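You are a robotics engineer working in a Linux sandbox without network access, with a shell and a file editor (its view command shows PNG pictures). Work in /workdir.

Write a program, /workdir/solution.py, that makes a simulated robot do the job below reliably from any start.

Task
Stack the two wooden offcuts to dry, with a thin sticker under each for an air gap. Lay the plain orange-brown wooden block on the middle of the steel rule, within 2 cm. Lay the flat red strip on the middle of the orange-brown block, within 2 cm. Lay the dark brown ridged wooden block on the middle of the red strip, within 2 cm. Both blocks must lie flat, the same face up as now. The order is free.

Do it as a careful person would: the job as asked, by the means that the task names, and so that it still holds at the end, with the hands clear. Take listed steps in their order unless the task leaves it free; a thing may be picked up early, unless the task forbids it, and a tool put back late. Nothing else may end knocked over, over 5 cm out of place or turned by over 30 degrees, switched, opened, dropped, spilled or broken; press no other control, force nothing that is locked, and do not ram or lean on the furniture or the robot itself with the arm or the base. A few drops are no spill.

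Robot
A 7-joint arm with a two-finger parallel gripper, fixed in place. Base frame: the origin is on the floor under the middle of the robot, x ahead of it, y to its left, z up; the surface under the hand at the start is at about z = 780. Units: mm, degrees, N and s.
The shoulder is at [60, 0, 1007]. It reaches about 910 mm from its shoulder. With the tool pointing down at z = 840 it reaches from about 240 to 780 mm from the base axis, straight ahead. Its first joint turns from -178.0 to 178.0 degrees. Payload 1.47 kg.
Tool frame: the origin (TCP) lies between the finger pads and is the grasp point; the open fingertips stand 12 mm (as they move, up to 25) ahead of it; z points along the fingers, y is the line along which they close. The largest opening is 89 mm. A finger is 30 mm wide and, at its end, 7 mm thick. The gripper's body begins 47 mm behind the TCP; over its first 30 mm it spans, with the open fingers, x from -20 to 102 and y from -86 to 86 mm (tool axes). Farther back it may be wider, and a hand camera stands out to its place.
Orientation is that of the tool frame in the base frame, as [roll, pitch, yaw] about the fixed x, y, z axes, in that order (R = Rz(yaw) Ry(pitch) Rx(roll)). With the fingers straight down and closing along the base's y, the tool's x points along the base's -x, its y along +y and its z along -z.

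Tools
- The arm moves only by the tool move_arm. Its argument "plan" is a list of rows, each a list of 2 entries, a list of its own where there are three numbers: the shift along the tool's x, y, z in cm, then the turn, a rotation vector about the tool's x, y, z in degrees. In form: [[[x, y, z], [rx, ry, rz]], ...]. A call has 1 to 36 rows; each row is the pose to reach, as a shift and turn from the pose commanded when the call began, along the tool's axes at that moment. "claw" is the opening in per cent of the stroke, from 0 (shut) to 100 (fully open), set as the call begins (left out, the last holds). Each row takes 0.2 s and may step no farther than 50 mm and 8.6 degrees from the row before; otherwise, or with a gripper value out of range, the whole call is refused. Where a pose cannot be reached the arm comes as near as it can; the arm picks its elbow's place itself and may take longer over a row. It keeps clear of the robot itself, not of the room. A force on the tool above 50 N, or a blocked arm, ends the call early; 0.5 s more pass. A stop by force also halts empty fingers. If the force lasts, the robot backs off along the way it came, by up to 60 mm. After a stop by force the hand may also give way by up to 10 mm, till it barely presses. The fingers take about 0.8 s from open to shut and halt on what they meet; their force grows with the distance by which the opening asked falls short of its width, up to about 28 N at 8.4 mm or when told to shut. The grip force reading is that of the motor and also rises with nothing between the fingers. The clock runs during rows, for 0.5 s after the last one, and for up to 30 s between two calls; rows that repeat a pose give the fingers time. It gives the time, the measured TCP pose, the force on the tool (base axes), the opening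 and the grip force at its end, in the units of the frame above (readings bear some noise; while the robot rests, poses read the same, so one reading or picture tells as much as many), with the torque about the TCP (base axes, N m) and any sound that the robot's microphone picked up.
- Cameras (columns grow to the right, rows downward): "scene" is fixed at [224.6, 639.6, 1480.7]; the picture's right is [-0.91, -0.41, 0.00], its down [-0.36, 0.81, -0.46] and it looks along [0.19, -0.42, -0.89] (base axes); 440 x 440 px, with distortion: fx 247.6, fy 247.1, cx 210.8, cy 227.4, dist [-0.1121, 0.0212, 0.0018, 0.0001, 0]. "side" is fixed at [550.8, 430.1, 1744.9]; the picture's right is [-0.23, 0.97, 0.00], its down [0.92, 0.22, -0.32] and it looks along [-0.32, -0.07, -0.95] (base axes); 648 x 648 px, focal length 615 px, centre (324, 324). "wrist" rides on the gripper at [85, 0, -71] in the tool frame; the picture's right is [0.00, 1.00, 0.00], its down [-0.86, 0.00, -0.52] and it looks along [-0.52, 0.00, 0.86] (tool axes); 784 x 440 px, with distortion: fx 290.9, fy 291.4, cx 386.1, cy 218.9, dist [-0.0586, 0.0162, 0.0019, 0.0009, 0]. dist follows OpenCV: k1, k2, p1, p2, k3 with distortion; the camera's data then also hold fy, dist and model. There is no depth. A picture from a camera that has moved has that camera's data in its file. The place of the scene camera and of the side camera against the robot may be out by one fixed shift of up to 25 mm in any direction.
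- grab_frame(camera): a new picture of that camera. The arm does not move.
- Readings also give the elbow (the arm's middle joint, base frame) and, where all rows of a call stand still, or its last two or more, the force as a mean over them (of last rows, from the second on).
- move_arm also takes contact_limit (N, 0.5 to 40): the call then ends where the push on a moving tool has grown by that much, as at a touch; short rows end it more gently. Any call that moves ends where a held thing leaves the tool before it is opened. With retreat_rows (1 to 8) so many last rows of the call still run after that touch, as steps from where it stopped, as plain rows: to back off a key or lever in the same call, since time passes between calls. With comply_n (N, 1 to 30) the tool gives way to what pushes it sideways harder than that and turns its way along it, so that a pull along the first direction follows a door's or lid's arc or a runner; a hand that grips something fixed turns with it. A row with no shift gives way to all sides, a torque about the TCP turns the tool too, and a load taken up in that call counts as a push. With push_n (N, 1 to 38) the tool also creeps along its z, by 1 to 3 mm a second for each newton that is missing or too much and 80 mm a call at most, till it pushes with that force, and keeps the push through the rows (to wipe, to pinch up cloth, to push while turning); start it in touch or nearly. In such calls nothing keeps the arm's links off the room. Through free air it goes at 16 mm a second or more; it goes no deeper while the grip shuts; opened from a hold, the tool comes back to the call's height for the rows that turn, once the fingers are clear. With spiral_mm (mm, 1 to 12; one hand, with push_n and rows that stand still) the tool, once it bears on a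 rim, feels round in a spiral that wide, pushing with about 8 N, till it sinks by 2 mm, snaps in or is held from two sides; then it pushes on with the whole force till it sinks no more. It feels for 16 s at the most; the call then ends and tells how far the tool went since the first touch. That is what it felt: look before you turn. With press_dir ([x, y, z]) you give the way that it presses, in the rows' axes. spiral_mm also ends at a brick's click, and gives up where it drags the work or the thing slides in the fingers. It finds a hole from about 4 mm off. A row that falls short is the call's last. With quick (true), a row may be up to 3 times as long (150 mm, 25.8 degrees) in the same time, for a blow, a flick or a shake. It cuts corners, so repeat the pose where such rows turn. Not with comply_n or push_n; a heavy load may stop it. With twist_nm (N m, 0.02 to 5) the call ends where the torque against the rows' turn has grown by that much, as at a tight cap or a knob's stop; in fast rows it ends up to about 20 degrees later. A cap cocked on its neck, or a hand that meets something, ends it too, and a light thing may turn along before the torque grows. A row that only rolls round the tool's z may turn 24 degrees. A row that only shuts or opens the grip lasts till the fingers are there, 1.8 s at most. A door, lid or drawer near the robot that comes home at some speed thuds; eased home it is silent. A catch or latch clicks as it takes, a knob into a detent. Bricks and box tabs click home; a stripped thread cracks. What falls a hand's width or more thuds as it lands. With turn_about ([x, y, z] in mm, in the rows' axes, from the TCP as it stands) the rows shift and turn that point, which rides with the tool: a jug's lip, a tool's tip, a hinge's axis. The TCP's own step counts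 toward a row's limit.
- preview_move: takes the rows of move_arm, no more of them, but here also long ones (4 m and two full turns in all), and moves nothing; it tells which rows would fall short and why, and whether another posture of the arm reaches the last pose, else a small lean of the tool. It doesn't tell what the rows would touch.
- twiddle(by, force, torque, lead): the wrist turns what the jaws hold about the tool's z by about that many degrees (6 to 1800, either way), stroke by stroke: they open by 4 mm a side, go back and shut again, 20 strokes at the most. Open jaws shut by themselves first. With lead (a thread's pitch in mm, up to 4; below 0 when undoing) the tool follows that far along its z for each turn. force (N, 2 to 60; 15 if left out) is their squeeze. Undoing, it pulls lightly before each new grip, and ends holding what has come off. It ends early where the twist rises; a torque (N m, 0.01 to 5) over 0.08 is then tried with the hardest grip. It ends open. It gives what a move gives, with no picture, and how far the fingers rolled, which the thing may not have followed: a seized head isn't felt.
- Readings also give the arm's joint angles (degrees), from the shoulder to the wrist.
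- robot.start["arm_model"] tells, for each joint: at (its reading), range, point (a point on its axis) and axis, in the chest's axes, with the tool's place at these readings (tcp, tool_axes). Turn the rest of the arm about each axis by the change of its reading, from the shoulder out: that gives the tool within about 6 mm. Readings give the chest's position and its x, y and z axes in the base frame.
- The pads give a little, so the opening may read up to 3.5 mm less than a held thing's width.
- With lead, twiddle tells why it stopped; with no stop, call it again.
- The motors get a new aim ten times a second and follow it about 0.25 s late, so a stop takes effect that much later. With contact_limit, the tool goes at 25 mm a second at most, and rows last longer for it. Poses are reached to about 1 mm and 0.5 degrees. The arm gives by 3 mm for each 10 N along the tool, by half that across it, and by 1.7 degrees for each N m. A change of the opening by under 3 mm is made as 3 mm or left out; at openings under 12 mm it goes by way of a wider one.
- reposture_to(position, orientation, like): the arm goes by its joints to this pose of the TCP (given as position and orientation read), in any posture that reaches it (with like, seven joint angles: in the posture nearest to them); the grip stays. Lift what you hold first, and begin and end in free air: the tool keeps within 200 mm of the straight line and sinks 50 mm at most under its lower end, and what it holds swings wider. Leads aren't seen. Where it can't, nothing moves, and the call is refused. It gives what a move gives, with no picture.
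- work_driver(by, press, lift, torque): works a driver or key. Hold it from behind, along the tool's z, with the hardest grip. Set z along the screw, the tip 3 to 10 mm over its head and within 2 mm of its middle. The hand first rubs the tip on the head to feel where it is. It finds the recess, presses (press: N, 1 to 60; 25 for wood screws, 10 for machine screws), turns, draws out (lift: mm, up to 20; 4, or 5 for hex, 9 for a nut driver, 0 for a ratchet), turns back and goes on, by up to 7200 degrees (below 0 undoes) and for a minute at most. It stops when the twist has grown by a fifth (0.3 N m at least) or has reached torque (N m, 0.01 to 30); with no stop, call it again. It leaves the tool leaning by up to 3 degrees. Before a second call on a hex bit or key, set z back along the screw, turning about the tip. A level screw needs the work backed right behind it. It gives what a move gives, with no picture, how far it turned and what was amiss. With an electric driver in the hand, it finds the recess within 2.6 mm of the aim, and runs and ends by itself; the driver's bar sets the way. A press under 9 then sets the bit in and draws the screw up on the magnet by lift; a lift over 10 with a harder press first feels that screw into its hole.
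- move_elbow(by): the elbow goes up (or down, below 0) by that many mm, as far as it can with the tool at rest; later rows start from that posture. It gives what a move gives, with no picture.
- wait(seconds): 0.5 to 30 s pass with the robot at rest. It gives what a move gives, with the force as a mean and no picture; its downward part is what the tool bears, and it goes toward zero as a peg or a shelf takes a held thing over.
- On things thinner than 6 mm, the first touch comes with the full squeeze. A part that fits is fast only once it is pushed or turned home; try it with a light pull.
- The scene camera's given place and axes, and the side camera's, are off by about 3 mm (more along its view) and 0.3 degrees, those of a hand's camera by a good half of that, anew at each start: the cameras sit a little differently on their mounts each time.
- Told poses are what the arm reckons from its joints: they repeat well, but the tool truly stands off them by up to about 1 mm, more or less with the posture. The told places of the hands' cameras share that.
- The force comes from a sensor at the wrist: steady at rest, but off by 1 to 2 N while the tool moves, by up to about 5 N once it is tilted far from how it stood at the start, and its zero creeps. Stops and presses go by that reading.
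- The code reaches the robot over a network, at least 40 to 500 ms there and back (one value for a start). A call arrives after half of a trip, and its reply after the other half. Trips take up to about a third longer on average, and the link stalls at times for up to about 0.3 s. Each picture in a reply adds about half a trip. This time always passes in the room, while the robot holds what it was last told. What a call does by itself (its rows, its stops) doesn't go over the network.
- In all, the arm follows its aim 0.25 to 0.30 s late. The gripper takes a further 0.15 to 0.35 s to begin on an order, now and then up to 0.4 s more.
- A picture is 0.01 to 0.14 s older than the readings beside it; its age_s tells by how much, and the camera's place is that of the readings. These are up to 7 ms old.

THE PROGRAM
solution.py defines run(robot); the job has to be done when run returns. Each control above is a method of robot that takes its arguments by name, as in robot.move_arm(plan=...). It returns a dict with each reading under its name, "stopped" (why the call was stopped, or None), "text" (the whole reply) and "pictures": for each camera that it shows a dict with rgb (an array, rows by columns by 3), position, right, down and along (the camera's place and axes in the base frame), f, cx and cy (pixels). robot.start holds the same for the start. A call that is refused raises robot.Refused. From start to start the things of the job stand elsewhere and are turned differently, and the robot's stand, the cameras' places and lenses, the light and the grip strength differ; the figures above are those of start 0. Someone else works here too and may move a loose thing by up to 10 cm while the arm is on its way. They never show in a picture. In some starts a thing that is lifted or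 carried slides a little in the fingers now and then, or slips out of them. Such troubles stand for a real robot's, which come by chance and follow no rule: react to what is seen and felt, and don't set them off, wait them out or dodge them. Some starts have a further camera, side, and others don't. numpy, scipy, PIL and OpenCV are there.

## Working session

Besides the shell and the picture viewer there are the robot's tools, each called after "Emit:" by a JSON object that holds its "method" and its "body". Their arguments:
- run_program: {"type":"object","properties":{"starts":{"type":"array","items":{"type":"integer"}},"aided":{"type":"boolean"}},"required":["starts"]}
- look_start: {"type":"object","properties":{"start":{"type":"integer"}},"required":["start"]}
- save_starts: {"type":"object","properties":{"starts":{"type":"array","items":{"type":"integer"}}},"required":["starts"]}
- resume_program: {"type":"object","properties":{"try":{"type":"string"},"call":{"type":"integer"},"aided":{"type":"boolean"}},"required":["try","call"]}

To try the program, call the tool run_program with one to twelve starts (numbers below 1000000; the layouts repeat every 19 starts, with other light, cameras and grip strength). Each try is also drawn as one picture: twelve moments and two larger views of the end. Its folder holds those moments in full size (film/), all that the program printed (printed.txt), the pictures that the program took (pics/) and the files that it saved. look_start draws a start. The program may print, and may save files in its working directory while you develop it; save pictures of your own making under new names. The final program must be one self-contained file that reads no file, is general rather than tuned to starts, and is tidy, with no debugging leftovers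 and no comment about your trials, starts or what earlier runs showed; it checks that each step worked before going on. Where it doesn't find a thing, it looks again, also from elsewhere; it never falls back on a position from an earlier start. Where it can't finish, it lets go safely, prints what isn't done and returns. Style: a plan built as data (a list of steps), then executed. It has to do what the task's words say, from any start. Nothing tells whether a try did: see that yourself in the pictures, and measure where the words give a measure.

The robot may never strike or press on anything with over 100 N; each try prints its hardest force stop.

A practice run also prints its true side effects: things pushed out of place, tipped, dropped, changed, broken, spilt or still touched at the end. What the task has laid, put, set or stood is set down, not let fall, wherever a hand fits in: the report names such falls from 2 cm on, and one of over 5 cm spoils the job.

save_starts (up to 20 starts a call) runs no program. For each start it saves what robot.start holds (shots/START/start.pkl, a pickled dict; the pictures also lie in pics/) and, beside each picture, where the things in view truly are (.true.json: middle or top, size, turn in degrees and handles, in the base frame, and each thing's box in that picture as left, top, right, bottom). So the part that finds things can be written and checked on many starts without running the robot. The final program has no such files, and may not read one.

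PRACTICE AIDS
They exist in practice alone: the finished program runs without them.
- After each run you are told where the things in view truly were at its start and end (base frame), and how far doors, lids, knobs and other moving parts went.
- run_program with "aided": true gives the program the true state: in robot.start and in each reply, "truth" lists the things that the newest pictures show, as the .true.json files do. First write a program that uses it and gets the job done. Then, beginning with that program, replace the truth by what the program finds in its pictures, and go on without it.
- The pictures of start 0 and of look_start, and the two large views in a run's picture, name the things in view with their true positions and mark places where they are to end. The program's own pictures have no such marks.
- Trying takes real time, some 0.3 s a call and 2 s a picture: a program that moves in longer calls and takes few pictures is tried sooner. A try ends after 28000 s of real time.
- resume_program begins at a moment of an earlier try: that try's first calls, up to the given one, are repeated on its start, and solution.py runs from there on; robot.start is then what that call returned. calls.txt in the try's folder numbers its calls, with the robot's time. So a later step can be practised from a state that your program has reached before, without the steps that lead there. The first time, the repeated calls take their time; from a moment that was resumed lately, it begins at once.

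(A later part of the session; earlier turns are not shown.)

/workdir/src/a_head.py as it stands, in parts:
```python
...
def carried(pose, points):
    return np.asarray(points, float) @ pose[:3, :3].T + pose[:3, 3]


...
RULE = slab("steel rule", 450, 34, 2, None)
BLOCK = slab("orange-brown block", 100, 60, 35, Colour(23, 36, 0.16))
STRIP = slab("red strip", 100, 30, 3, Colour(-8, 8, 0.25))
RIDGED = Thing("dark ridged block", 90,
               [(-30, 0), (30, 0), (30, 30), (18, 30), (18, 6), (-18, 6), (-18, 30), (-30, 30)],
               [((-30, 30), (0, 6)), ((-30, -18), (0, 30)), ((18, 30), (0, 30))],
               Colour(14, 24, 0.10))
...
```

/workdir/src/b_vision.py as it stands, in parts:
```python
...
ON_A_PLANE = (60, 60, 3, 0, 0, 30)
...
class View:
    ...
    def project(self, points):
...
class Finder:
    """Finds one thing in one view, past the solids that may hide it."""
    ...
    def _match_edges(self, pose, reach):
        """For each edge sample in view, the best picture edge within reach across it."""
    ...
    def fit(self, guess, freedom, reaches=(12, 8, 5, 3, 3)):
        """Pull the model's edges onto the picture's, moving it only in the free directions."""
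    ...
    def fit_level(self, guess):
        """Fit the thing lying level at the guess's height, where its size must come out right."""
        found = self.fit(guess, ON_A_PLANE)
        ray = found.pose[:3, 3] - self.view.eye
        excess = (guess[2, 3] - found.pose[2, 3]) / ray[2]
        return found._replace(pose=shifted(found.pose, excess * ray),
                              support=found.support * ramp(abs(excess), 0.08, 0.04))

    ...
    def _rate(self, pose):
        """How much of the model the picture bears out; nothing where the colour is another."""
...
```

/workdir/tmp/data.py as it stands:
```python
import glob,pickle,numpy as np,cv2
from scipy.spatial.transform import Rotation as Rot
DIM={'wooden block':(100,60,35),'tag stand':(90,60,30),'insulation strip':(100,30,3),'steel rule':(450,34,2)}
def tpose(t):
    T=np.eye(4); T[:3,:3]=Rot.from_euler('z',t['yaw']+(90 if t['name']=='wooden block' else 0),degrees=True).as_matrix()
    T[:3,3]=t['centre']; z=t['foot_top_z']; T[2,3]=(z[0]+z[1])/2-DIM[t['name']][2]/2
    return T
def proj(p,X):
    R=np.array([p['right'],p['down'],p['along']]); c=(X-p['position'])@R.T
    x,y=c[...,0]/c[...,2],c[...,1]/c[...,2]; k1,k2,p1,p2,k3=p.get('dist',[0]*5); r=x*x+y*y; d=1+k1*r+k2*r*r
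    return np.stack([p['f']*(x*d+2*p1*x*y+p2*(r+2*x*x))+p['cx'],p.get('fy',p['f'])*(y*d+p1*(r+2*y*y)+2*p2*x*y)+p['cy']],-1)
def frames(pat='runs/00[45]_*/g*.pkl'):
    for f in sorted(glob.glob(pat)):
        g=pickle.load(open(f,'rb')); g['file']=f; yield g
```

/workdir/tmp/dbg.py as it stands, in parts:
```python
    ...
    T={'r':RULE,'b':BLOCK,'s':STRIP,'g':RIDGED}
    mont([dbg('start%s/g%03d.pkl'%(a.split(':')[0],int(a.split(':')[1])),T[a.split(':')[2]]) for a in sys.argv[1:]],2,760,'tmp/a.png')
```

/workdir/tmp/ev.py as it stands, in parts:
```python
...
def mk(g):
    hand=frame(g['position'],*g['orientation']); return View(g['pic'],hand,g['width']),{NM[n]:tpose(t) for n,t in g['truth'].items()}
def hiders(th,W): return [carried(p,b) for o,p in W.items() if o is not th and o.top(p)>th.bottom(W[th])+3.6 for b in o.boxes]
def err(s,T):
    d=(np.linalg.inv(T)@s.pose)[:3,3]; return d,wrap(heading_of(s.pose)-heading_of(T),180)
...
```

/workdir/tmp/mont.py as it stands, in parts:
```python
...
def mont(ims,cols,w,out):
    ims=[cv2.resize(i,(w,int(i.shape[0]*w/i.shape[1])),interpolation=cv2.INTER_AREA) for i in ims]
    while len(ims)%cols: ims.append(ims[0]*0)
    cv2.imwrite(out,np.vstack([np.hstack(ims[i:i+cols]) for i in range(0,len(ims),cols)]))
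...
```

```bash
cd /workdir && grep -n -B14 -A22 "^!! let_go" runs/011_start10/log.txt | cut -c1-190; grep -n -B6 -A8 "see_held NONE" runs/011_start7/log.txt runs/011_start12/log.txt | cut -c1-190
```

```text
148-   snap 24
149-   see dark ridged block [552.7, 297.7, 780.0] h45.2 t0.0 sup 0.91 sh 1.00 True (0.1s)
150-    131.0 move 2 {} [552.4, 298.5, 851.3] [-180, 0, 45] w 75.5 Fz 0.4  
151-    135.6 move 18 {'contact_limit': 3.0} [552.9, 297.5, 805.4] [180, 0, 45] w 75.5 Fz 0.2  
152-    137.8 move 1 {'claw': 0.0} [553.0, 297.4, 805.7] [180, 0, 45] w 59.9 Fz 2.2  
153-   snap 25
154-   see_held [-0.9, 0.2, 26.8] h0.0 t1.4 -> [-0.9, 0.2, 26.8] h0.0 t1.4 (0.2s)
155-carry dark ridged block
156-   plan_route 137,110,32 124,99,32 110,88,49 96,78,52 82,67,52 68,56,52 55,45,52 35,29,52 10,9,52 (0.2s)
157-      truth tag stand [551.0, 291.0, 795.0] 44.0 0
158-    140.4 move 2 {} [552.3, 296.8, 837.2] [-180, 0, 45] w 49.2 Fz 0.1 stopped in row 2: the held thing left the tool; th 
159-!! carry Setback('a move was stopped in row 2: the held thing left the tool')
160-let_go
161-    141.1 move 3 {} [552.6, 297.0, 840.8] [-180, 0, 45] w 0.0 Fz 0.4 stopped in row 1: the held thing left the tool; th 
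162:!! let_go Setback('a move was stopped in row 1: the held thing left the tool')
163-    142.6 move 3 {} [552.2, 296.9, 864.7] [-180, 0, 45] w 0.0 Fz -0.2  
164-    144.6 move 1 {'claw': 100.0} [552.2, 296.9, 864.5] [-180, 0, 45] w 88.8 Fz -0.2  
165-locate dark ridged block
166-    146.2 move 4 {} [552.6, 296.6, 890.7] [180, 0, 45] w 88.8 Fz 0.3  
167-   snap 26
168-   see dark ridged block [552.6, 291.8, 780.0] h44.1 t0.0 sup 0.72 sh 1.00 True (0.1s)
169-pick dark ridged block
170-   choose_grasp [552.6, 291.8, 804.9] h44.1 t0.0 open 76 room 60.5 (0.1s)
171-    148.5 move 1 {'claw': 85.4} [552.5, 296.6, 890.4] [180, 0, 45] w 75.8 Fz 0.3  
172-    150.1 move 4 {} [552.4, 291.7, 851.1] [180, 0, 44] w 75.8 Fz 0.2  
173-   snap 27
174-   see dark ridged block [552.7, 291.8, 780.0] h44.0 t0.0 sup 0.88 sh 1.00 True (0.1s)
175-    152.0 move 2 {} [552.3, 291.7, 851.2] [180, 0, 44] w 75.8 Fz 0.1  
176-    156.5 move 18 {'contact_limit': 3.0} [553.3, 292.8, 804.8] [180, 0, 44] w 75.8 Fz 0.3  
177-    158.7 move 1 {'claw': 0.0} [553.1, 292.8, 804.8] [180, 0, 44] w 59.9 Fz 0.7  
178-   snap 28
179-   see_held [-2.0, 0.2, 25.6] h-0.0 t1.4 -> [-2.0, 0.2, 25.6] h-0.0 t1.4 (0.3s)
180-carry dark ridged block
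181-   plan_route 141,106,32 126,96,32 112,85,49 97,75,52 83,65,52 69,55,52 55,45,52 35,29,52 10,9,52 (0.2s)
182-      truth tag stand [552.0, 291.0, 827.0] 44.0 0
183-    161.0 move 2 {} [553.4, 292.4, 837.3] [-180, 0, 44] w 59.9 Fz -1.4  
184-   snap 29
runs/011_start7/log.txt-150-    131.1 move 2 {} [508.0, 363.5, 836.8] [-180, 0, 45] w 60.0 Fz -1.7  
runs/011_start7/log.txt-151-   snap 22
runs/011_start7/log.txt-152-   see_held [-2.2, -2.3, 28.1] h0.0 t0.4 -> [-0.2, 0.1, 25.2] h0.0 t0.6 (0.2s)
runs/011_start7/log.txt-153-      truth tag stand [368.0, 428.0, 828.0] 117.0 1
runs/011_start7/log.txt-154-    135.2 move 12 {} [368.1, 428.0, 837.8] [180, -1, 117] w 60.0 Fz -1.8  
runs/011_start7/log.txt-155-   snap 23
runs/011_start7/log.txt:156:   see_held NONE (0.2s)
runs/011_start7/log.txt-157-      truth tag stand [245.0, 487.0, 840.0] 131.0 1
runs/011_start7/log.txt-158-    138.7 move 9 {} [245.0, 487.1, 856.4] [180, -1, 131] w 60.0 Fz -1.9  
runs/011_start7/log.txt-159-   snap 24
runs/011_start7/log.txt-160-   see_held [-1.4, -1.7, 34.6] h0.0 t1.1 -> [0.5, 0.7, 31.7] h0.0 t0.2 (0.2s)
runs/011_start7/log.txt-161-   see red strip NONE (0.5s)
runs/011_start7/log.txt-162-set_down
runs/011_start7/log.txt-163-      truth tag stand [246.0, 487.0, 835.0] 131.0 1
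runs/011_start7/log.txt-164-    142.4 move 9 {'contact_limit': 3.0} [245.4, 486.7, 851.4] [180, 0, 131] w 60.0 Fz -0.2 stopped in row 8: the force on the tool changed by 
--
runs/011_start12/log.txt-131-    111.7 move 2 {} [511.3, 363.6, 836.5] [-180, 0, 45] w 60.1 Fz -2.0  
runs/011_start12/log.txt-132-   snap 21
runs/011_start12/log.txt-133-   see_held [0.6, 0.6, 23.7] h0.0 t1.1 -> [0.3, 0.3, 25.0] h0.0 t0.3 (0.2s)
runs/011_start12/log.txt-134-      truth tag stand [416.0, 401.0, 827.0] 117.0 0
runs/011_start12/log.txt-135-    115.6 move 12 {} [416.8, 400.4, 836.8] [180, 0, 117] w 60.1 Fz -2.0  
runs/011_start12/log.txt-136-   snap 22
runs/011_start12/log.txt:137:   see_held NONE (0.2s)
runs/011_start12/log.txt-138-      truth tag stand [289.0, 448.0, 847.0] 131.0 0
runs/011_start12/log.txt-139-    118.8 move 9 {} [289.5, 447.1, 856.8] [-180, 0, 131] w 60.1 Fz -1.8  
runs/011_start12/log.txt-140-   snap 23
runs/011_start12/log.txt-141-   see_held [0.1, -0.2, 23.8] h0.0 t1.3 -> [-0.2, -0.5, 25.1] h0.0 t0.5 (0.2s)
runs/011_start12/log.txt-142-   see red strip NONE (0.5s)
runs/011_start12/log.txt-143-set_down
runs/011_start12/log.txt-144-      truth tag stand [289.0, 448.0, 834.0] 131.0 0
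runs/011_start12/log.txt-145-    123.0 move 12 {'contact_limit': 3.0} [290.0, 447.5, 844.0] [-180, 0, 131] w 60.1 Fz -0.4 stopped in row 11: the force on the tool changed b 
```

Emit:
{"method": "run_program", "body": {"starts": [14,12], "aided": true}}

```text
start 14: the program ran to its end; ended at 738 s after 450 calls; force stops 0; side effects: none; picture: runs/012_start14/film.png
truly, at the start (base frame, mm): wooden block middle [44.0, 666.0, 797.0], turned 45.0 degrees; steel rule middle [323.0, 484.0, 781.0], turned -49.0 degrees; insulation strip middle [684.0, 173.0, 781.0], turned 45.0 degrees; tag stand middle [522.0, 303.0, 795.0], turned 45.0 degrees
truly, at the end (base frame, mm): wooden block middle [324.0, 484.0, 799.0], turned -49.0 degrees; steel rule middle [323.0, 484.0, 781.0], turned -49.0 degrees; insulation strip middle [325.0, 485.0, 818.0], turned 41.0 degrees; tag stand middle [326.0, 486.0, 835.0], turned 132.0 degrees; black cable cutting middle [716.0, 504.0, 788.0], turned 38.0 degrees; black cable cutting middle [708.0, 527.0, 788.0], turned 38.0 degrees; black cable cutting middle [701.0, 550.0, 788.0], turned 38.0 degrees; small copper cable lug middle [989.0, 508.0, 788.0], turned 44.0 degrees; cardboard bits box middle [987.0, 549.0, 824.0], turned 42.0 degrees; black cable cutting middle [694.0, 574.0, 788.0], turned 38.0 degrees; small aluminium cable lug middle [967.0, 571.0, 788.0], turned 50.0 degrees; small copper cable lug middle [1029.0, 548.0, 788.0], turned 42.0 degrees; small aluminium cable lug middle [1006.0, 610.0, 788.0], turned 48.0 degrees; cable piece middle [976.0, 169.0, 795.0], turned 45.0 degrees; notepad middle [710.0, 730.0, 794.0], turned 9.0 degrees; bent wire middle [656.0, 725.0,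 795.0], turned 45.0 degrees
truly, parts that move: hand micrometer thimble turns from 0 (shut) to 360 (open) degrees: -0 at the start, -0 to -0 on the way, -0 at the end; register cupboard left door turns from 0 (shut) to 105 (open) degrees: 0 at the start, 0 to 0 on the way, 0 at the end; register cupboard right door turns from 0 (shut) to 105 (open) degrees: 0 at the start, 0 to 0 on the way, 0 at the end; stationery cupboard left door turns from 0 (shut) to 105 (open) degrees: 0 at the start, 0 to 0 on the way, 0 at the end; stationery cupboard right door turns from 0 (shut) to 105 (open) degrees: 0 at the start, 0 to 0 on the way, 0 at the end
Trying again: the red strip was no longer where it had been.
Trying again: a move was stopped in row 4: the held thing left the tool.
Trying again: a move was stopped in row 3: the held thing left the tool.
Trying again: a move was stopped in row 3: the held thing left the tool.

start 12: the program ran to its end; ended at 434 s after 238 calls; force stops 0; side effects: none; picture: runs/012_start12/film.png
truly, at the start (base frame, mm): wooden block middle [79.0, 558.0, 797.0], turned 45.0 degrees; steel rule middle [288.0, 448.0, 781.0], turned -49.0 degrees; insulation strip middle [557.0, 124.0, 781.0], turned 45.0 degrees; tag stand middle [511.0, 365.0, 795.0], turned 45.0 degrees; marker pen middle [266.0, 637.0, 785.0], turned 42.0 degrees; charger lead middle [501.0, 649.0, 785.0]; hand micrometer middle [80.0, 780.0, 788.0], turned 33.0 degrees
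truly, at the end (base frame, mm): wooden block middle [285.0, 450.0, 799.0], turned -45.0 degrees; steel rule middle [288.0, 448.0, 781.0], turned -49.0 degrees; insulation strip middle [289.0, 451.0, 818.0], turned 45.0 degrees; tag stand middle [289.0, 450.0, 834.0], turned 135.0 degrees; marker pen middle [266.0, 637.0, 785.0], turned 42.0 degrees; charger lead middle [501.0, 649.0, 785.0]; black cable cutting middle [659.0, 538.0, 788.0], turned 38.0 degrees; black cable cutting middle [666.0, 515.0, 788.0], turned 38.0 degrees; black cable cutting middle [673.0, 491.0, 788.0], turned 38.0 degrees; bent wire middle [621.0, 690.0, 795.0], turned 45.0 degrees; hand micrometer middle [80.0, 780.0, 788.0], turned 33.0 degrees; black cable cutting middle [680.0, 469.0, 788.0], turned 38.0 degrees
truly, parts that move: hand micrometer thimble turns from 0 (shut) to 360 (open) degrees: -0 at the start, -0 to -0 on the way, -0 at the end; register cupboard right door turns from 0 (shut) to 105 (open) degrees: 0 at the start, 0 to 0 on the way, 0 at the end; stationery cupboard left door turns from 0 (shut) to 105 (open) degrees: 0 at the start, 0 to 0 on the way, 0 at the end
```

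```bash
cd /workdir && for s in 14 12; do echo == $s; grep -n "truth wooden\|DROP\|RECOV\|FAIL\|^pick\|^!!\|^survey\|^set_aside\|^check\|^locate" runs/012_start$s/log.txt | cut -c1-150; done
```

```text
== 14
1:survey
2:      truth wooden block [44.0, 666.0, 797.0] 45.0 0
16:locate orange-brown block
20:pick orange-brown block
33:      truth wooden block [44.0, 666.0, 834.0] 45.0 0
37:      truth wooden block [324.0, 483.0, 827.0] -49.0 1
43:      truth wooden block [325.0, 483.0, 799.0] -49.0 1
57:locate red strip
61:pick red strip
70:!! pick Setback('the red strip was no longer where it had been')
73:locate red strip
77:pick red strip
101:!! carry Setback('a move was stopped in row 4: the held thing left the tool')
105:locate red strip
109:pick red strip
151:locate dark ridged block
155:pick dark ridged block
175:DROP dark ridged block 22 3 0 0 -> [73.0, 2.0, 34.0] yaw 0 tilt 24
184:locate dark ridged block
188:pick dark ridged block
231:check_stack
239:RECOVERED
240:locate dark ridged block
244:pick dark ridged block
265:DROP dark ridged block 60 10 0 0 -> [73.0, 7.0, 34.0] yaw 0 tilt 24
267:locate dark ridged block
271:pick dark ridged block
309:check_stack
317:RECOVERED
318:locate dark ridged block
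322:pick dark ridged block
342:DROP dark ridged block 45 5 0 0 -> [64.0, 4.0, 36.0] yaw -1 tilt 28
344:locate dark ridged block
348:pick dark ridged block
385:check_stack
393:set_aside dark ridged block
395:locate dark ridged block
399:pick dark ridged block
437:locate dark ridged block
441:pick dark ridged block
477:locate dark ridged block
481:pick dark ridged block
517:locate dark ridged block
521:pick dark ridged block
557:locate dark ridged block
561:pick dark ridged block
597:locate dark ridged block
601:pick dark ridged block
637:locate dark ridged block
641:pick dark ridged block
656:!! carry Setback('a move was stopped in row 3: the held thing left the tool')
676:locate dark ridged block
680:pick dark ridged block
701:!! carry Setback('a move was stopped in row 3: the held thing left the tool')
705:locate dark ridged block
709:pick dark ridged block
754:RECOVERED
755:locate dark ridged block
759:pick dark ridged block
779:DROP dark ridged block 70 15 0 1 -> [58.0, 14.0, 38.0] yaw 0 tilt 31
788:locate dark ridged block
792:pick dark ridged block
835:check_stack
841:locate red strip
853:RECOVERED
854:locate dark ridged block
858:pick dark ridged block
878:DROP dark ridged block 35 0 0 0 -> [69.0, -2.0, 34.0] yaw 0 tilt 25
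887:locate dark ridged block
891:pick dark ridged block
930:check_stack
936:locate red strip
949:survey red strip
963:!! locate Setback('the arm fell short of a pose')
964:!! inspect Setback('the arm fell short of a pose')
965:!! check_stack Setback('the arm fell short of a pose')
966:FAILED the arm fell short of a pose
== 12
1:survey
2:      truth wooden block [79.0, 558.0, 797.0] 45.0 0
20:locate orange-brown block
24:pick orange-brown block
37:      truth wooden block [78.0, 558.0, 834.0] 45.0 0
41:      truth wooden block [288.0, 448.0, 831.0] -49.0 0
47:      truth wooden block [288.0, 449.0, 799.0] -49.0 0
61:locate red strip
65:pick red strip
111:locate dark ridged block
115:pick dark ridged block
129:      truth wooden block [288.0, 449.0, 799.0] -48.0 1
136:DROP dark ridged block 50 20 5 0 -> [64.0, 20.0, 35.0] yaw 2 tilt 27
138:locate dark ridged block
142:pick dark ridged block
185:check_stack
193:RECOVERED
194:locate dark ridged block
198:pick dark ridged block
213:      truth wooden block [285.0, 449.0, 799.0] -45.0 0
221:DROP dark ridged block 85 25 0 1 -> [68.0, 27.0, 34.0] yaw 1 tilt 24
223:locate dark ridged block
227:pick dark ridged block
270:check_stack
278:RECOVERED
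279:locate dark ridged block
283:pick dark ridged block
303:DROP dark ridged block 38 12 0 0 -> [54.0, 14.0, 37.0] yaw 2 tilt 31
312:locate dark ridged block
316:pick dark ridged block
353:check_stack
361:RECOVERED
362:locate dark ridged block
366:pick dark ridged block
386:DROP dark ridged block 66 0 0 0 -> [73.0, -1.0, 33.0] yaw 4 tilt 23
388:locate dark ridged block
392:pick dark ridged block
435:check_stack
443:RECOVERED
444:locate dark ridged block
448:pick dark ridged block
468:DROP dark ridged block 28 30 0 0 -> [45.0, 33.0, 40.0] yaw 0 tilt 37
477:locate dark ridged block
481:pick dark ridged block
523:check_stack
531:RECOVERED
```

```bash
cd /workdir && sed -n '372,480p' runs/012_start14/log.txt | cut -c1-170 | grep -v "move [0-9]* {"; echo ......; sed -n '745,754p;825,853p;920,966p' runs/012_start14/log.txt | cut -c1-170
```

```text
      truth tag stand [323.0, 487.0, 835.0] 130.0 2
let_go
inspect dark ridged block red strip
   snap 55
   see dark ridged block [324.6, 486.2, 820.0] h130.7 t0.0 sup 0.88 sh 1.00 True (0.1s)
   see red strip [326.2, 484.0, 817.0] h41.6 t0.0 sup 1.00 sh 0.25 False (0.0s)
   see orange-brown block [326.6, 484.5, 782.0] h41.4 t0.0 sup 0.90 sh 0.40 False (0.0s)
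   see steel rule [325.1, 484.6, 780.0] h130.6 t0.0 sup 1.00 sh 0.76 True (0.0s)
check_stack
inspect steel rule red strip dark ridged block
   snap 56
   see dark ridged block [325.7, 486.8, 820.0] h130.3 t0.0 sup 0.84 sh 1.00 True (0.1s)
   see red strip [330.8, 487.8, 800.0] h41.4 t19.3 sup 1.00 sh 0.25 False (1.1s)
   see orange-brown block NONE (0.0s)
   see steel rule [325.2, 484.5, 780.0] h130.6 t0.0 sup 1.00 sh 0.76 True (0.1s)
set_aside dark ridged block
lay dark ridged block
locate dark ridged block
   snap 57
   see dark ridged block [324.5, 485.8, 819.4] h130.1 t0.0 sup 0.84 sh 1.00 True (1.9s)
pick dark ridged block
   choose_grasp [324.5, 485.8, 844.4] h130.1 t0.0 open 76 room 100.0 (0.0s)
   snap 58
   see dark ridged block [323.4, 487.1, 819.4] h130.1 t0.0 sup 0.84 sh 1.00 True (0.1s)
   snap 59
   see_held [-2.2, 0.2, 29.3] h-0.0 t1.0 -> [-2.2, 0.2, 29.3] h-0.0 t1.0 (0.2s)
carry dark ridged block
   plan_route -3,0,51 -7,0,51 -11,0,51 -15,0,51 -19,0,51 -23,0,51 -27,0,51 -49,0,51 -89,0,51 -129,0,32 (0.4s)
      truth tag stand [323.0, 487.0, 846.0] 130.0 0
   snap 60
   see_held [-1.0, 0.1, 29.4] h-0.0 t0.1 -> [1.4, -0.1, 25.0] h-0.0 t0.9 (0.2s)
   see steel rule [323.8, 483.2, 780.0] h130.6 t0.0 sup 1.00 sh 0.38 False (0.0s)
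      truth tag stand [238.0, 581.0, 827.0] 41.0 1
   snap 61
   see_held [-0.8, 0.8, 29.4] h-0.0 t0.8 -> [1.5, 0.6, 25.0] h-0.0 t0.2 (0.3s)
set_down
      truth tag stand [239.0, 582.0, 805.0] 41.0 1
let_go
      truth tag stand [237.0, 582.0, 800.0] 41.0 7
inspect dark ridged block steel rule
   snap 62
   see dark ridged block [236.4, 583.9, 776.7] h40.9 t7.4 sup 0.88 sh 1.00 True (3.1s)
   see red strip NONE (0.1s)
   see orange-brown block NONE (0.1s)
   see steel rule [325.3, 484.3, 780.0] h130.6 t0.0 sup 0.75 sh 0.86 True (0.1s)
locate dark ridged block
   snap 63
   see dark ridged block [239.2, 582.5, 780.2] h41.2 t8.2 sup 0.92 sh 1.00 True (0.1s)
pick dark ridged block
   choose_grasp [244.1, 586.6, 806.3] h41.2 t8.2 open 76 room 49.0 (0.1s)
   snap 64
   see dark ridged block [239.1, 582.5, 780.4] h41.3 t8.1 sup 0.87 sh 1.00 True (0.1s)
   snap 65
   see_held [-10.6, 0.6, 23.7] h-0.0 t1.0 -> [-10.6, 0.6, 23.7] h-0.0 t1.0 (0.3s)
carry dark ridged block
   plan_route -131,-1,38 -130,0,32 (0.1s)
      truth tag stand [238.0, 582.0, 839.0] 41.0 7
   snap 66
   see_held [-11.0, 1.0, 24.4] h0.0 t1.5 -> [-10.8, 0.5, 25.0] h0.0 t0.8 (0.3s)
      truth tag stand [242.0, 584.0, 833.0] 41.0 1
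   snap 67
   see_held [-10.7, 0.8, 23.6] h0.0 t0.7 -> [-10.4, 0.2, 24.2] h0.0 t0.1 (0.2s)
set_down
      truth tag stand [241.0, 585.0, 806.0] 41.0 1
let_go
      truth tag stand [240.0, 585.0, 801.0] 41.0 7
inspect dark ridged block steel rule
   snap 68
   see dark ridged block [239.4, 587.5, 777.4] h40.6 t8.0 sup 0.92 sh 1.00 True (3.4s)
   see red strip NONE (0.1s)
   see orange-brown block NONE (0.0s)
   see steel rule [325.3, 484.8, 780.0] h130.6 t0.0 sup 0.75 sh 0.86 True (0.1s)
locate dark ridged block
   snap 69
   see dark ridged block [241.3, 585.1, 780.2] h41.2 t8.2 sup 0.87 sh 1.00 True (0.1s)
......
   see orange-brown block NONE (0.0s)
   see steel rule [325.2, 484.6, 780.0] h130.7 t0.0 sup 1.00 sh 0.75 True (0.1s)
inspect steel rule red strip dark ridged block
    564.3 move 4 {} [324.8, 484.9, 971.5] [180, 0, 41] w 88.3 Fz 0.1  
   snap 108
   see dark ridged block [325.0, 490.9, 820.0] h131.4 t0.0 sup 0.91 sh 1.00 True (0.1s)
   see red strip [326.9, 484.9, 817.0] h41.9 t0.0 sup 0.82 sh 0.33 True (0.0s)
   see orange-brown block [325.7, 483.3, 782.0] h42.0 t0.0 sup 0.61 sh 0.44 True (0.0s)
   see steel rule [324.7, 484.8, 780.0] h130.7 t0.0 sup 1.00 sh 0.75 True (0.1s)
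RECOVERED
    620.6 move 1 {'claw': 80.9} [323.0, 487.6, 843.7] [-180, 1, 132] w 71.5 Fz 0.1  
    622.0 move 4 {} [322.9, 487.7, 891.8] [-180, 1, 132] w 71.5 Fz 0.0  
    623.2 move 1 {'claw': 100.0} [322.9, 487.8, 891.8] [-180, 1, 132] w 88.3 Fz 0.1  
inspect dark ridged block red strip
    627.0 move 16 {} [324.5, 484.6, 971.7] [180, 0, 40] w 88.3 Fz 0.1  
   snap 120
   see dark ridged block [325.0, 486.1, 820.0] h131.8 t0.0 sup 0.91 sh 1.00 True (0.1s)
   see red strip [325.1, 485.1, 817.0] h40.1 t0.0 sup 1.00 sh 0.25 False (0.0s)
   see orange-brown block [325.4, 483.7, 782.0] h41.3 t0.0 sup 0.89 sh 0.41 False (0.0s)
   see steel rule [325.2, 484.5, 780.0] h130.6 t0.0 sup 1.00 sh 0.76 True (0.1s)
check_stack
inspect steel rule red strip dark ridged block
    628.9 move 4 {} [325.8, 485.0, 972.8] [180, 0, 41] w 88.8 Fz 0.4  
   snap 121
   see dark ridged block [325.9, 486.9, 820.0] h131.7 t0.0 sup 0.88 sh 1.00 True (0.1s)
   see red strip NONE (0.0s)
locate red strip
    631.0 move 5 {} [324.9, 484.6, 899.2] [180, 0, 40] w 88.8 Fz 0.3  
   snap 122
   see red strip NONE (0.0s)
    633.5 move 8 {} [360.1, 514.0, 1080.3] [180, 0, 40] w 88.8 Fz -0.2  
   snap 123
   see red strip [326.4, 483.7, 817.0] h42.6 t0.0 sup 1.00 sh 0.26 False (0.0s)
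    636.0 move 8 {} [326.2, 483.3, 900.1] [-180, 0, 43] w 88.3 Fz 0.2  
   snap 124
   see red strip NONE (0.0s)
   see orange-brown block [325.6, 483.6, 782.0] h41.7 t0.0 sup 0.93 sh 0.40 False (0.0s)
   see steel rule [325.3, 484.6, 780.0] h130.6 t0.0 sup 1.00 sh 0.76 True (0.0s)
RECOVERED
    691.8 move 1 {'claw': 80.9} [327.0, 485.6, 840.4] [180, 1, 132] w 71.5 Fz 0.3  
    693.2 move 4 {} [327.0, 484.9, 892.7] [180, 1, 132] w 71.5 Fz -0.1  
    694.4 move 1 {'claw': 100.0} [327.0, 484.9, 892.5] [180, 1, 132] w 88.3 Fz -0.2  
inspect dark ridged block red strip
    698.2 move 16 {} [324.8, 484.5, 971.0] [180, 0, 40] w 88.3 Fz 0.0  
   snap 135
   see dark ridged block [327.2, 486.1, 820.0] h131.8 t0.0 sup 0.91 sh 1.00 True (0.1s)
   see red strip [330.0, 490.2, 796.7] h39.5 t19.5 sup 1.00 sh 0.26 False (1.2s)
   see orange-brown block NONE (0.0s)
   see steel rule [325.2, 484.5, 780.0] h130.7 t0.0 sup 1.00 sh 0.75 True (0.1s)
check_stack
inspect steel rule red strip dark ridged block
    701.3 move 4 {} [324.5, 484.4, 972.1] [180, 0, 40] w 88.3 Fz -0.1  
   snap 136
   see dark ridged block [328.1, 486.8, 817.0] h131.8 t0.0 sup 0.87 sh 1.00 True (0.1s)
   see red strip NONE (0.1s)
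locate red strip
    703.3 move 5 {} [330.1, 490.1, 897.5] [-180, 0, 40] w 88.3 Fz -0.1  
   snap 137
   see red strip NONE (0.1s)
    705.9 move 8 {} [364.3, 518.8, 1076.9] [180, 0, 40] w 88.3 Fz 0.0  
   snap 138
   see red strip NONE (0.0s)
    709.0 move 11 {} [328.8, 505.3, 957.1] [-180, 0, 94] w 88.3 Fz 0.1  
   snap 139
   see red strip NONE (0.1s)
    713.8 move 19 {} [345.2, 485.5, 955.9] [-180, 0, -15] w 88.3 Fz -0.1  
   snap 140
   see red strip NONE (0.1s)
survey red strip
    716.6 repo 0 {} [402.2, 321.6, 1100.3] [-180, -25, 43] w 88.3 Fz 0.3  
   snap 141
    719.3 repo 0 {} [115.1, 466.6, 1100.3] [180, -25, 83] w 88.3 Fz 0.8  
   snap 142
    722.1 repo 0 {} [529.0, 28.3, 1100.3] [-180, -25, 3] w 88.3 Fz -0.3  
   snap 143
    725.7 repo 0 {} [-197.6, 393.1, 1100.3] [-180, -25, 123] w 88.3 Fz 0.9  
   snap 144
    730.0 repo 0 {} [436.8, -281.1, 1100.2] [-180, -25, -37] w 88.3 Fz -0.2  
   snap 145
    733.2 repo 0 {} [454.0, 369.8, 1100.2] [180, -40, 43] w 88.3 Fz 0.8  
   snap 146
    737.5 move 18 {} [828.6, 430.3, 935.6] [180, -48, 31] w 88.3 Fz 0.5  SHORT
!! locate Setback('the arm fell short of a pose')
!! inspect Setback('the arm fell short of a pose')
!! check_stack Setback('the arm fell short of a pose')
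FAILED the arm fell short of a pose
```

```bash
cd /workdir && cat tmp/ev.py; cat tmp/mont.py
```

```text
import sys,time; sys.path.insert(0,'tmp')
from data import *
exec(open('src/a_head.py').read()+open('src/b_vision.py').read())
NM={'wooden block':BLOCK,'tag stand':RIDGED,'insulation strip':STRIP,'steel rule':RULE}
def mk(g):
    hand=frame(g['position'],*g['orientation']); return View(g['pic'],hand,g['width']),{NM[n]:tpose(t) for n,t in g['truth'].items()}
def hiders(th,W): return [carried(p,b) for o,p in W.items() if o is not th and o.top(p)>th.bottom(W[th])+3.6 for b in o.boxes]
def err(s,T):
    d=(np.linalg.inv(T)@s.pose)[:3,3]; return d,wrap(heading_of(s.pose)-heading_of(T),180)
def draw(g,items,v):
    im=g['pic']['rgb'][:,:,::-1].copy()
    for th,p,c in items:
        seen,_=th.visible_edges(carried(np.linalg.inv(p),v.eye))
        for u in v.project(carried(p,th.edge_points[seen])): cv2.circle(im,(int(round(u[0])),int(round(u[1]))),1,c,-1)
    return im
if __name__=='__main__':
  import collections; S=collections.defaultdict(list); t0=time.time()
  for g in frames(sys.argv[2] if len(sys.argv)>2 else 'runs/00[45]_*/g*.pkl'):
    k,*n=g['tag'].split(' '); n=' '.join(n)
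    if k not in sys.argv[1].split(','): continue
    v,W=mk(g)
    jobs={'survey':list(THINGS),'rule':[RULE],'end':list(THINGS)}.get(k) or {'hover':[NM[n]],'lost':[NM[n]],'held':[NM[n]],'laid':[NM[n],THINGS[THINGS.index(NM[n])-1]],'support':[THINGS[THINGS.index(NM[n])-1]],'above':[NM[n],THINGS[THINGS.index(NM[n])-1]]}[k]
    for th in jobs:
        T=W[th]; t=time.time()
        inhand=k in('held','above') and th is NM[n]
        if k in('held','above','support') and g['width']<NM[n].width-4: continue
        f=Finder(v,th,[] if k=='survey' or inhand else hiders(th,W)); tr=f._rate(T)
        if inhand: r=[f.fit(T@frame((3,0,7)),IN_THE_FINGERS,(24,16,12,8,5,3))]
        elif k=='survey': r=f.search(780,v.on_plane(np.array([[386.,150]]),780)[0],400 if th is RULE else 700)
        else: r=f.search(T[2,3],T[:3,3]+[20,-20,0],130)
        s=max(r,key=merit,default=Sighting(np.eye(4))); d,a=err(s,T); ok=np.linalg.norm(d)<(12 if k=='survey' else 6) and abs(a)<3
        wrong=max([x.support for x in r if np.linalg.norm(err(x,T)[0])>13 and x.shown>.3],default=0)
        S[k,th.name].append([ok,*np.abs(d),abs(a),s.support,s.shown,wrong,time.time()-t])
        if (not ok and (tr.shown>.4 or s.support>.5)) or (ok and s.support<.65) or wrong>.6: print(g['file'][9:],g['tag'],th.name,d.round(1),round(a,1),'sup %.2f shown %.2f | truth %.2f %.2f wrong %.2f'%(s.support,s.shown,tr.support,tr.shown,wrong))
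  np.set_printoptions(precision=2,suppress=True,linewidth=200)
  for k,x in sorted(S.items()):
    x=np.array(x); o=x[x[:,0]>0]
    if len(o): print(k,len(o),'/',len(x),'err max',o[:,1:5].max(0),'sup min/med %.2f %.2f shown min %.2f wrong max %.2f t %.2f'%(o[:,5].min(),np.median(o[:,5]),o[:,6].min(),x[:,7].max(),x[:,8].mean()))
import sys,glob,pickle,cv2,numpy as np
def mont(ims,cols,w,out):
    ims=[cv2.resize(i,(w,int(i.shape[0]*w/i.shape[1])),interpolation=cv2.INTER_AREA) for i in ims]
    while len(ims)%cols: ims.append(ims[0]*0)
    cv2.imwrite(out,np.vstack([np.hstack(ims[i:i+cols]) for i in range(0,len(ims),cols)]))
if __name__=='__main__':
    ims=[]
    for f in sorted(glob.glob(sys.argv[1]+'/g*.pkl')):
        g=pickle.load(open(f,'rb')); im=g['pic']['rgb'][:,:,::-1].copy(); cv2.putText(im,f[-7:-4]+' '+g['tag'],(5,25),0,0.9,(0,255,0),2); ims.append(im)
    mont(ims,4,420,'tmp/a.png')
```

```bash
cd /workdir && cat > tmp/dbg2.py <<'EOF'
import sys; sys.path.insert(0,'tmp')
exec(open('tmp/ev.py').read().split("if __name__")[0])
from mont import mont
def dbg(file,th):
    g=next(frames('runs/'+file)); v,W=mk(g); f=Finder(v,th,hiders(th,W))
    s=f.fit(W[th],ON_A_PLANE); l=f.fit_level(W[th]); pose=s.pose
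    print(file,'fit d',err(s,W[th])[0].round(1),'sup %.2f shown %.2f'%(s.support,s.shown),'level %.2f'%l.support, 'truthrate',f._rate(W[th])[1:])
    pts,ac,tg,w,sh=f._match_edges(pose,3)[:5]
    px=v.project(carried(pose,th.corners)); lo=np.maximum(px.min(0)-45,0).astype(int); hi=np.minimum(px.max(0)+45,[784,440]).astype(int)
    px=v.project(carried(pose,pts))
    im=(g['pic']['rgb'][:,:,::-1]*(0.6+0.4*f.clear[...,None])).astype(np.uint8)[lo[1]:hi[1],lo[0]:hi[0]]; z=min(500/im.shape[1],480/im.shape[0])
    im=cv2.resize(im,None,fx=z,fy=z,interpolation=cv2.INTER_CUBIC)
    for p,t,x in zip(px,tg,w):
        cv2.circle(im,tuple(np.int32((p-lo+.5)*z)),2,(0,int(255*min(1,2*x)),int(255*(1-min(1,2*x)))),-1)
    out=np.zeros((480,500,3),np.uint8); out[:im.shape[0],:im.shape[1]]=im[:480,:500]
    cv2.putText(out,'%s %.2f'%(file[-8:],s.support),(5,20),0,.7,(0,255,255),2)
    return out
T={'r':RULE,'b':BLOCK,'s':STRIP,'g':RIDGED}
mont([dbg('%s/g%03d.pkl'%(sys.argv[1],int(a.split(':')[0])),T[a.split(':')[1]]) for a in sys.argv[2:]],3,500,'tmp/a.png')
EOF
python tmp/dbg2.py 012_start14 55:s 56:s 121:s 122:s 135:s 139:s
```

```text
012_start14/g055.pkl fit d [ 0.9 -1.4 -0.3] sup 1.00 shown 0.25 level 1.00 truthrate (1.0, 0.2777777777777778, False)
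012_start14/g056.pkl fit d [ 0.8 -1.3 -0.5] sup 1.00 shown 0.25 level 1.00 truthrate (0.3499999940395355, 0.3055555555555556, True)
012_start14/g121.pkl fit d [ 1.  -1.3 -0.5] sup 1.00 shown 0.25 level 1.00 truthrate (1.0, 0.2222222222222222, False)
012_start14/g122.pkl fit d [ 0.6 -1.8 -0.9] sup 1.00 shown 0.25 level 1.00 truthrate (0.7866666316986084, 0.25, False)
012_start14/g135.pkl fit d [ 1.3 -0.5 -0.6] sup 1.00 shown 0.25 level 1.00 truthrate (0.5249999761581421, 0.3333333333333333, True)
012_start14/g139.pkl fit d [ 1.5 -0.5 -0.1] sup 0.47 shown 0.24 level 0.47 truthrate (0.5249999761581421, 0.3333333333333333, True)
```

View /workdir/tmp/a.png

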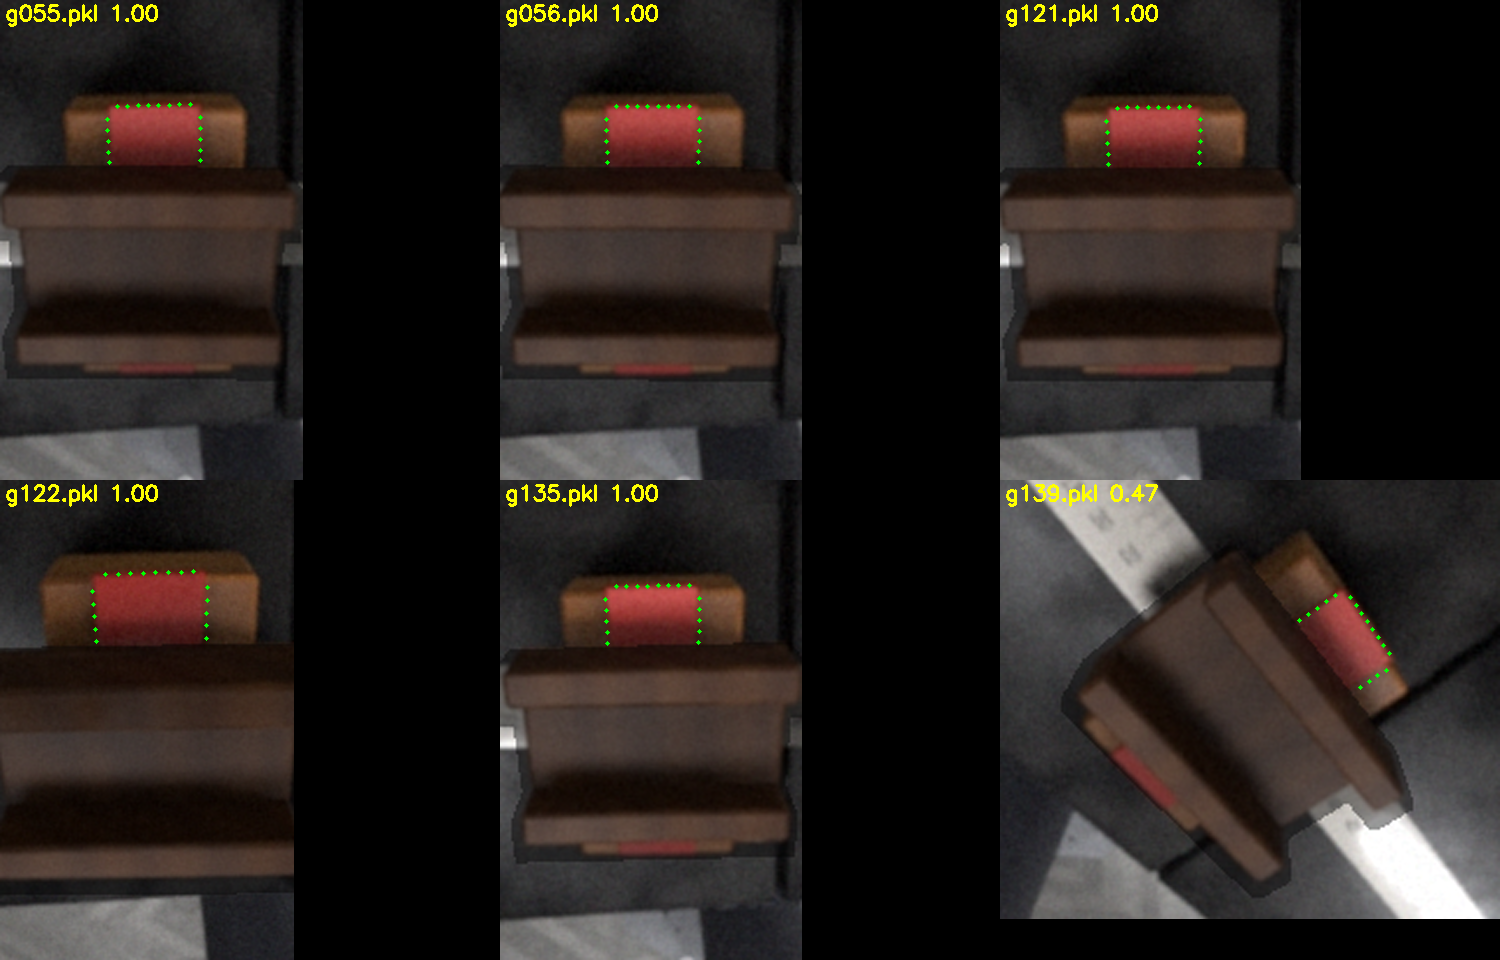

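```bash
cd /workdir && (timeout 550 python tmp/ev.py hover,laid,end,support,above,held,rule > tmp/ev_before.txt 2>&1; tail -28 tmp/ev_before.txt | cut -c1-200)
```

```text
start9/g002.pkl rule steel rule [ 0.8 -0.6  0. ] -0.4 sup 0.98 shown 1.00 | truth 0.49 1.00 wrong 0.64
start9/g005.pkl support wooden block steel rule [-44.9  -0.7   0. ] -0.4 sup 0.65 shown 0.82 | truth 0.00 0.00 wrong 0.74
start9/g006.pkl above wooden block steel rule [0.7 0.5 0. ] -0.4 sup 0.99 shown 0.75 | truth 0.35 0.75 wrong 0.69
start9/g012.pkl hover insulation strip red strip [19.1  2.5  0. ] 3.8 sup 0.66 shown 0.57 | truth 0.15 0.71 wrong 0.67
start9/g013.pkl held insulation strip red strip [3. 0. 7.] 0.0 sup 0.00 shown 0.00 | truth 0.00 0.51 wrong 0.00
start9/g015.pkl above insulation strip red strip [3. 0. 7.] 0.0 sup 0.00 shown 0.00 | truth 0.00 0.51 wrong 0.00
('above', 'dark ridged block') 15 / 16 err max [3.32 2.3  4.75 0.  ] sup min/med 0.80 0.89 shown min 0.87 wrong max 0.00 t 0.10
('above', 'orange-brown block') 31 / 32 err max [4.61 4.64 3.37 0.53] sup min/med 0.51 0.98 shown min 0.57 wrong max 0.44 t 0.32
('above', 'red strip') 14 / 32 err max [4.75 1.81 4.39 0.  ] sup min/med 0.93 1.00 shown min 0.61 wrong max 0.00 t 0.11
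('above', 'steel rule') 11 / 16 err max [2.75 4.17 0.   0.61] sup min/med 0.98 1.00 shown min 0.72 wrong max 0.93 t 1.29
('end', 'dark ridged block') 16 / 16 err max [3.78 4.01 0.   0.91] sup min/med 0.78 0.86 shown min 1.00 wrong max 0.31 t 0.55
('end', 'orange-brown block') 3 / 16 err max [1.93 2.05 0.   0.24] sup min/med 0.00 0.69 shown min 0.00 wrong max 0.00 t 0.42
('end', 'red strip') 16 / 16 err max [3.73 3.05 0.   0.85] sup min/med 1.00 1.00 shown min 0.33 wrong max 0.00 t 0.25
('end', 'steel rule') 10 / 16 err max [4.54 3.15 0.   0.5 ] sup min/med 0.99 1.00 shown min 0.64 wrong max 1.00 t 1.42
('held', 'dark ridged block') 16 / 16 err max [4.39 2.37 4.94 0.  ] sup min/med 0.86 0.90 shown min 0.87 wrong max 0.00 t 0.10
('held', 'orange-brown block') 15 / 16 err max [4.56 1.83 5.33 0.  ] sup min/med 0.80 0.93 shown min 0.74 wrong max 0.00 t 0.06
('held', 'red strip') 20 / 23 err max [3.94 2.32 3.81 0.  ] sup min/med 0.96 1.00 shown min 0.62 wrong max 0.00 t 0.05
('hover', 'dark ridged block') 17 / 17 err max [3.52 2.25 0.   0.61] sup min/med 0.76 0.83 shown min 0.93 wrong max 0.33 t 0.64
('hover', 'orange-brown block') 21 / 21 err max [3.73 1.91 0.   0.54] sup min/med 0.94 1.00 shown min 0.90 wrong max 0.51 t 0.49
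('hover', 'red strip') 24 / 25 err max [4.69 2.48 0.   0.43] sup min/med 1.00 1.00 shown min 1.00 wrong max 0.67 t 0.22
('laid', 'dark ridged block') 16 / 16 err max [4.27 2.54 0.   0.56] sup min/med 0.73 0.83 shown min 1.00 wrong max 0.35 t 0.57
('laid', 'orange-brown block') 32 / 32 err max [4.06 4.16 0.   0.78] sup min/med 0.94 1.00 shown min 0.73 wrong max 0.29 t 0.55
('laid', 'red strip') 32 / 32 err max [3.83 4.12 0.   0.7 ] sup min/med 0.93 1.00 shown min 0.36 wrong max 0.32 t 0.22
('laid', 'steel rule') 16 / 16 err max [2.68 4.21 0.   0.56] sup min/med 0.68 1.00 shown min 0.75 wrong max 0.61 t 1.38
('rule', 'steel rule') 16 / 16 err max [2.41 4.23 0.   0.57] sup min/med 0.68 1.00 shown min 1.00 wrong max 0.75 t 1.42
('support', 'orange-brown block') 17 / 17 err max [2.39 3.87 0.   1.32] sup min/med 0.82 1.00 shown min 0.84 wrong max 0.33 t 0.80
('support', 'red strip') 16 / 16 err max [2.25 3.14 0.   0.62] sup min/med 1.00 1.00 shown min 0.69 wrong max 0.33 t 0.36
('support', 'steel rule') 1 / 16 err max [0.4  0.88 0.   0.33] sup min/med 1.00 1.00 shown min 0.96 wrong max 0.90 t 1.35
```

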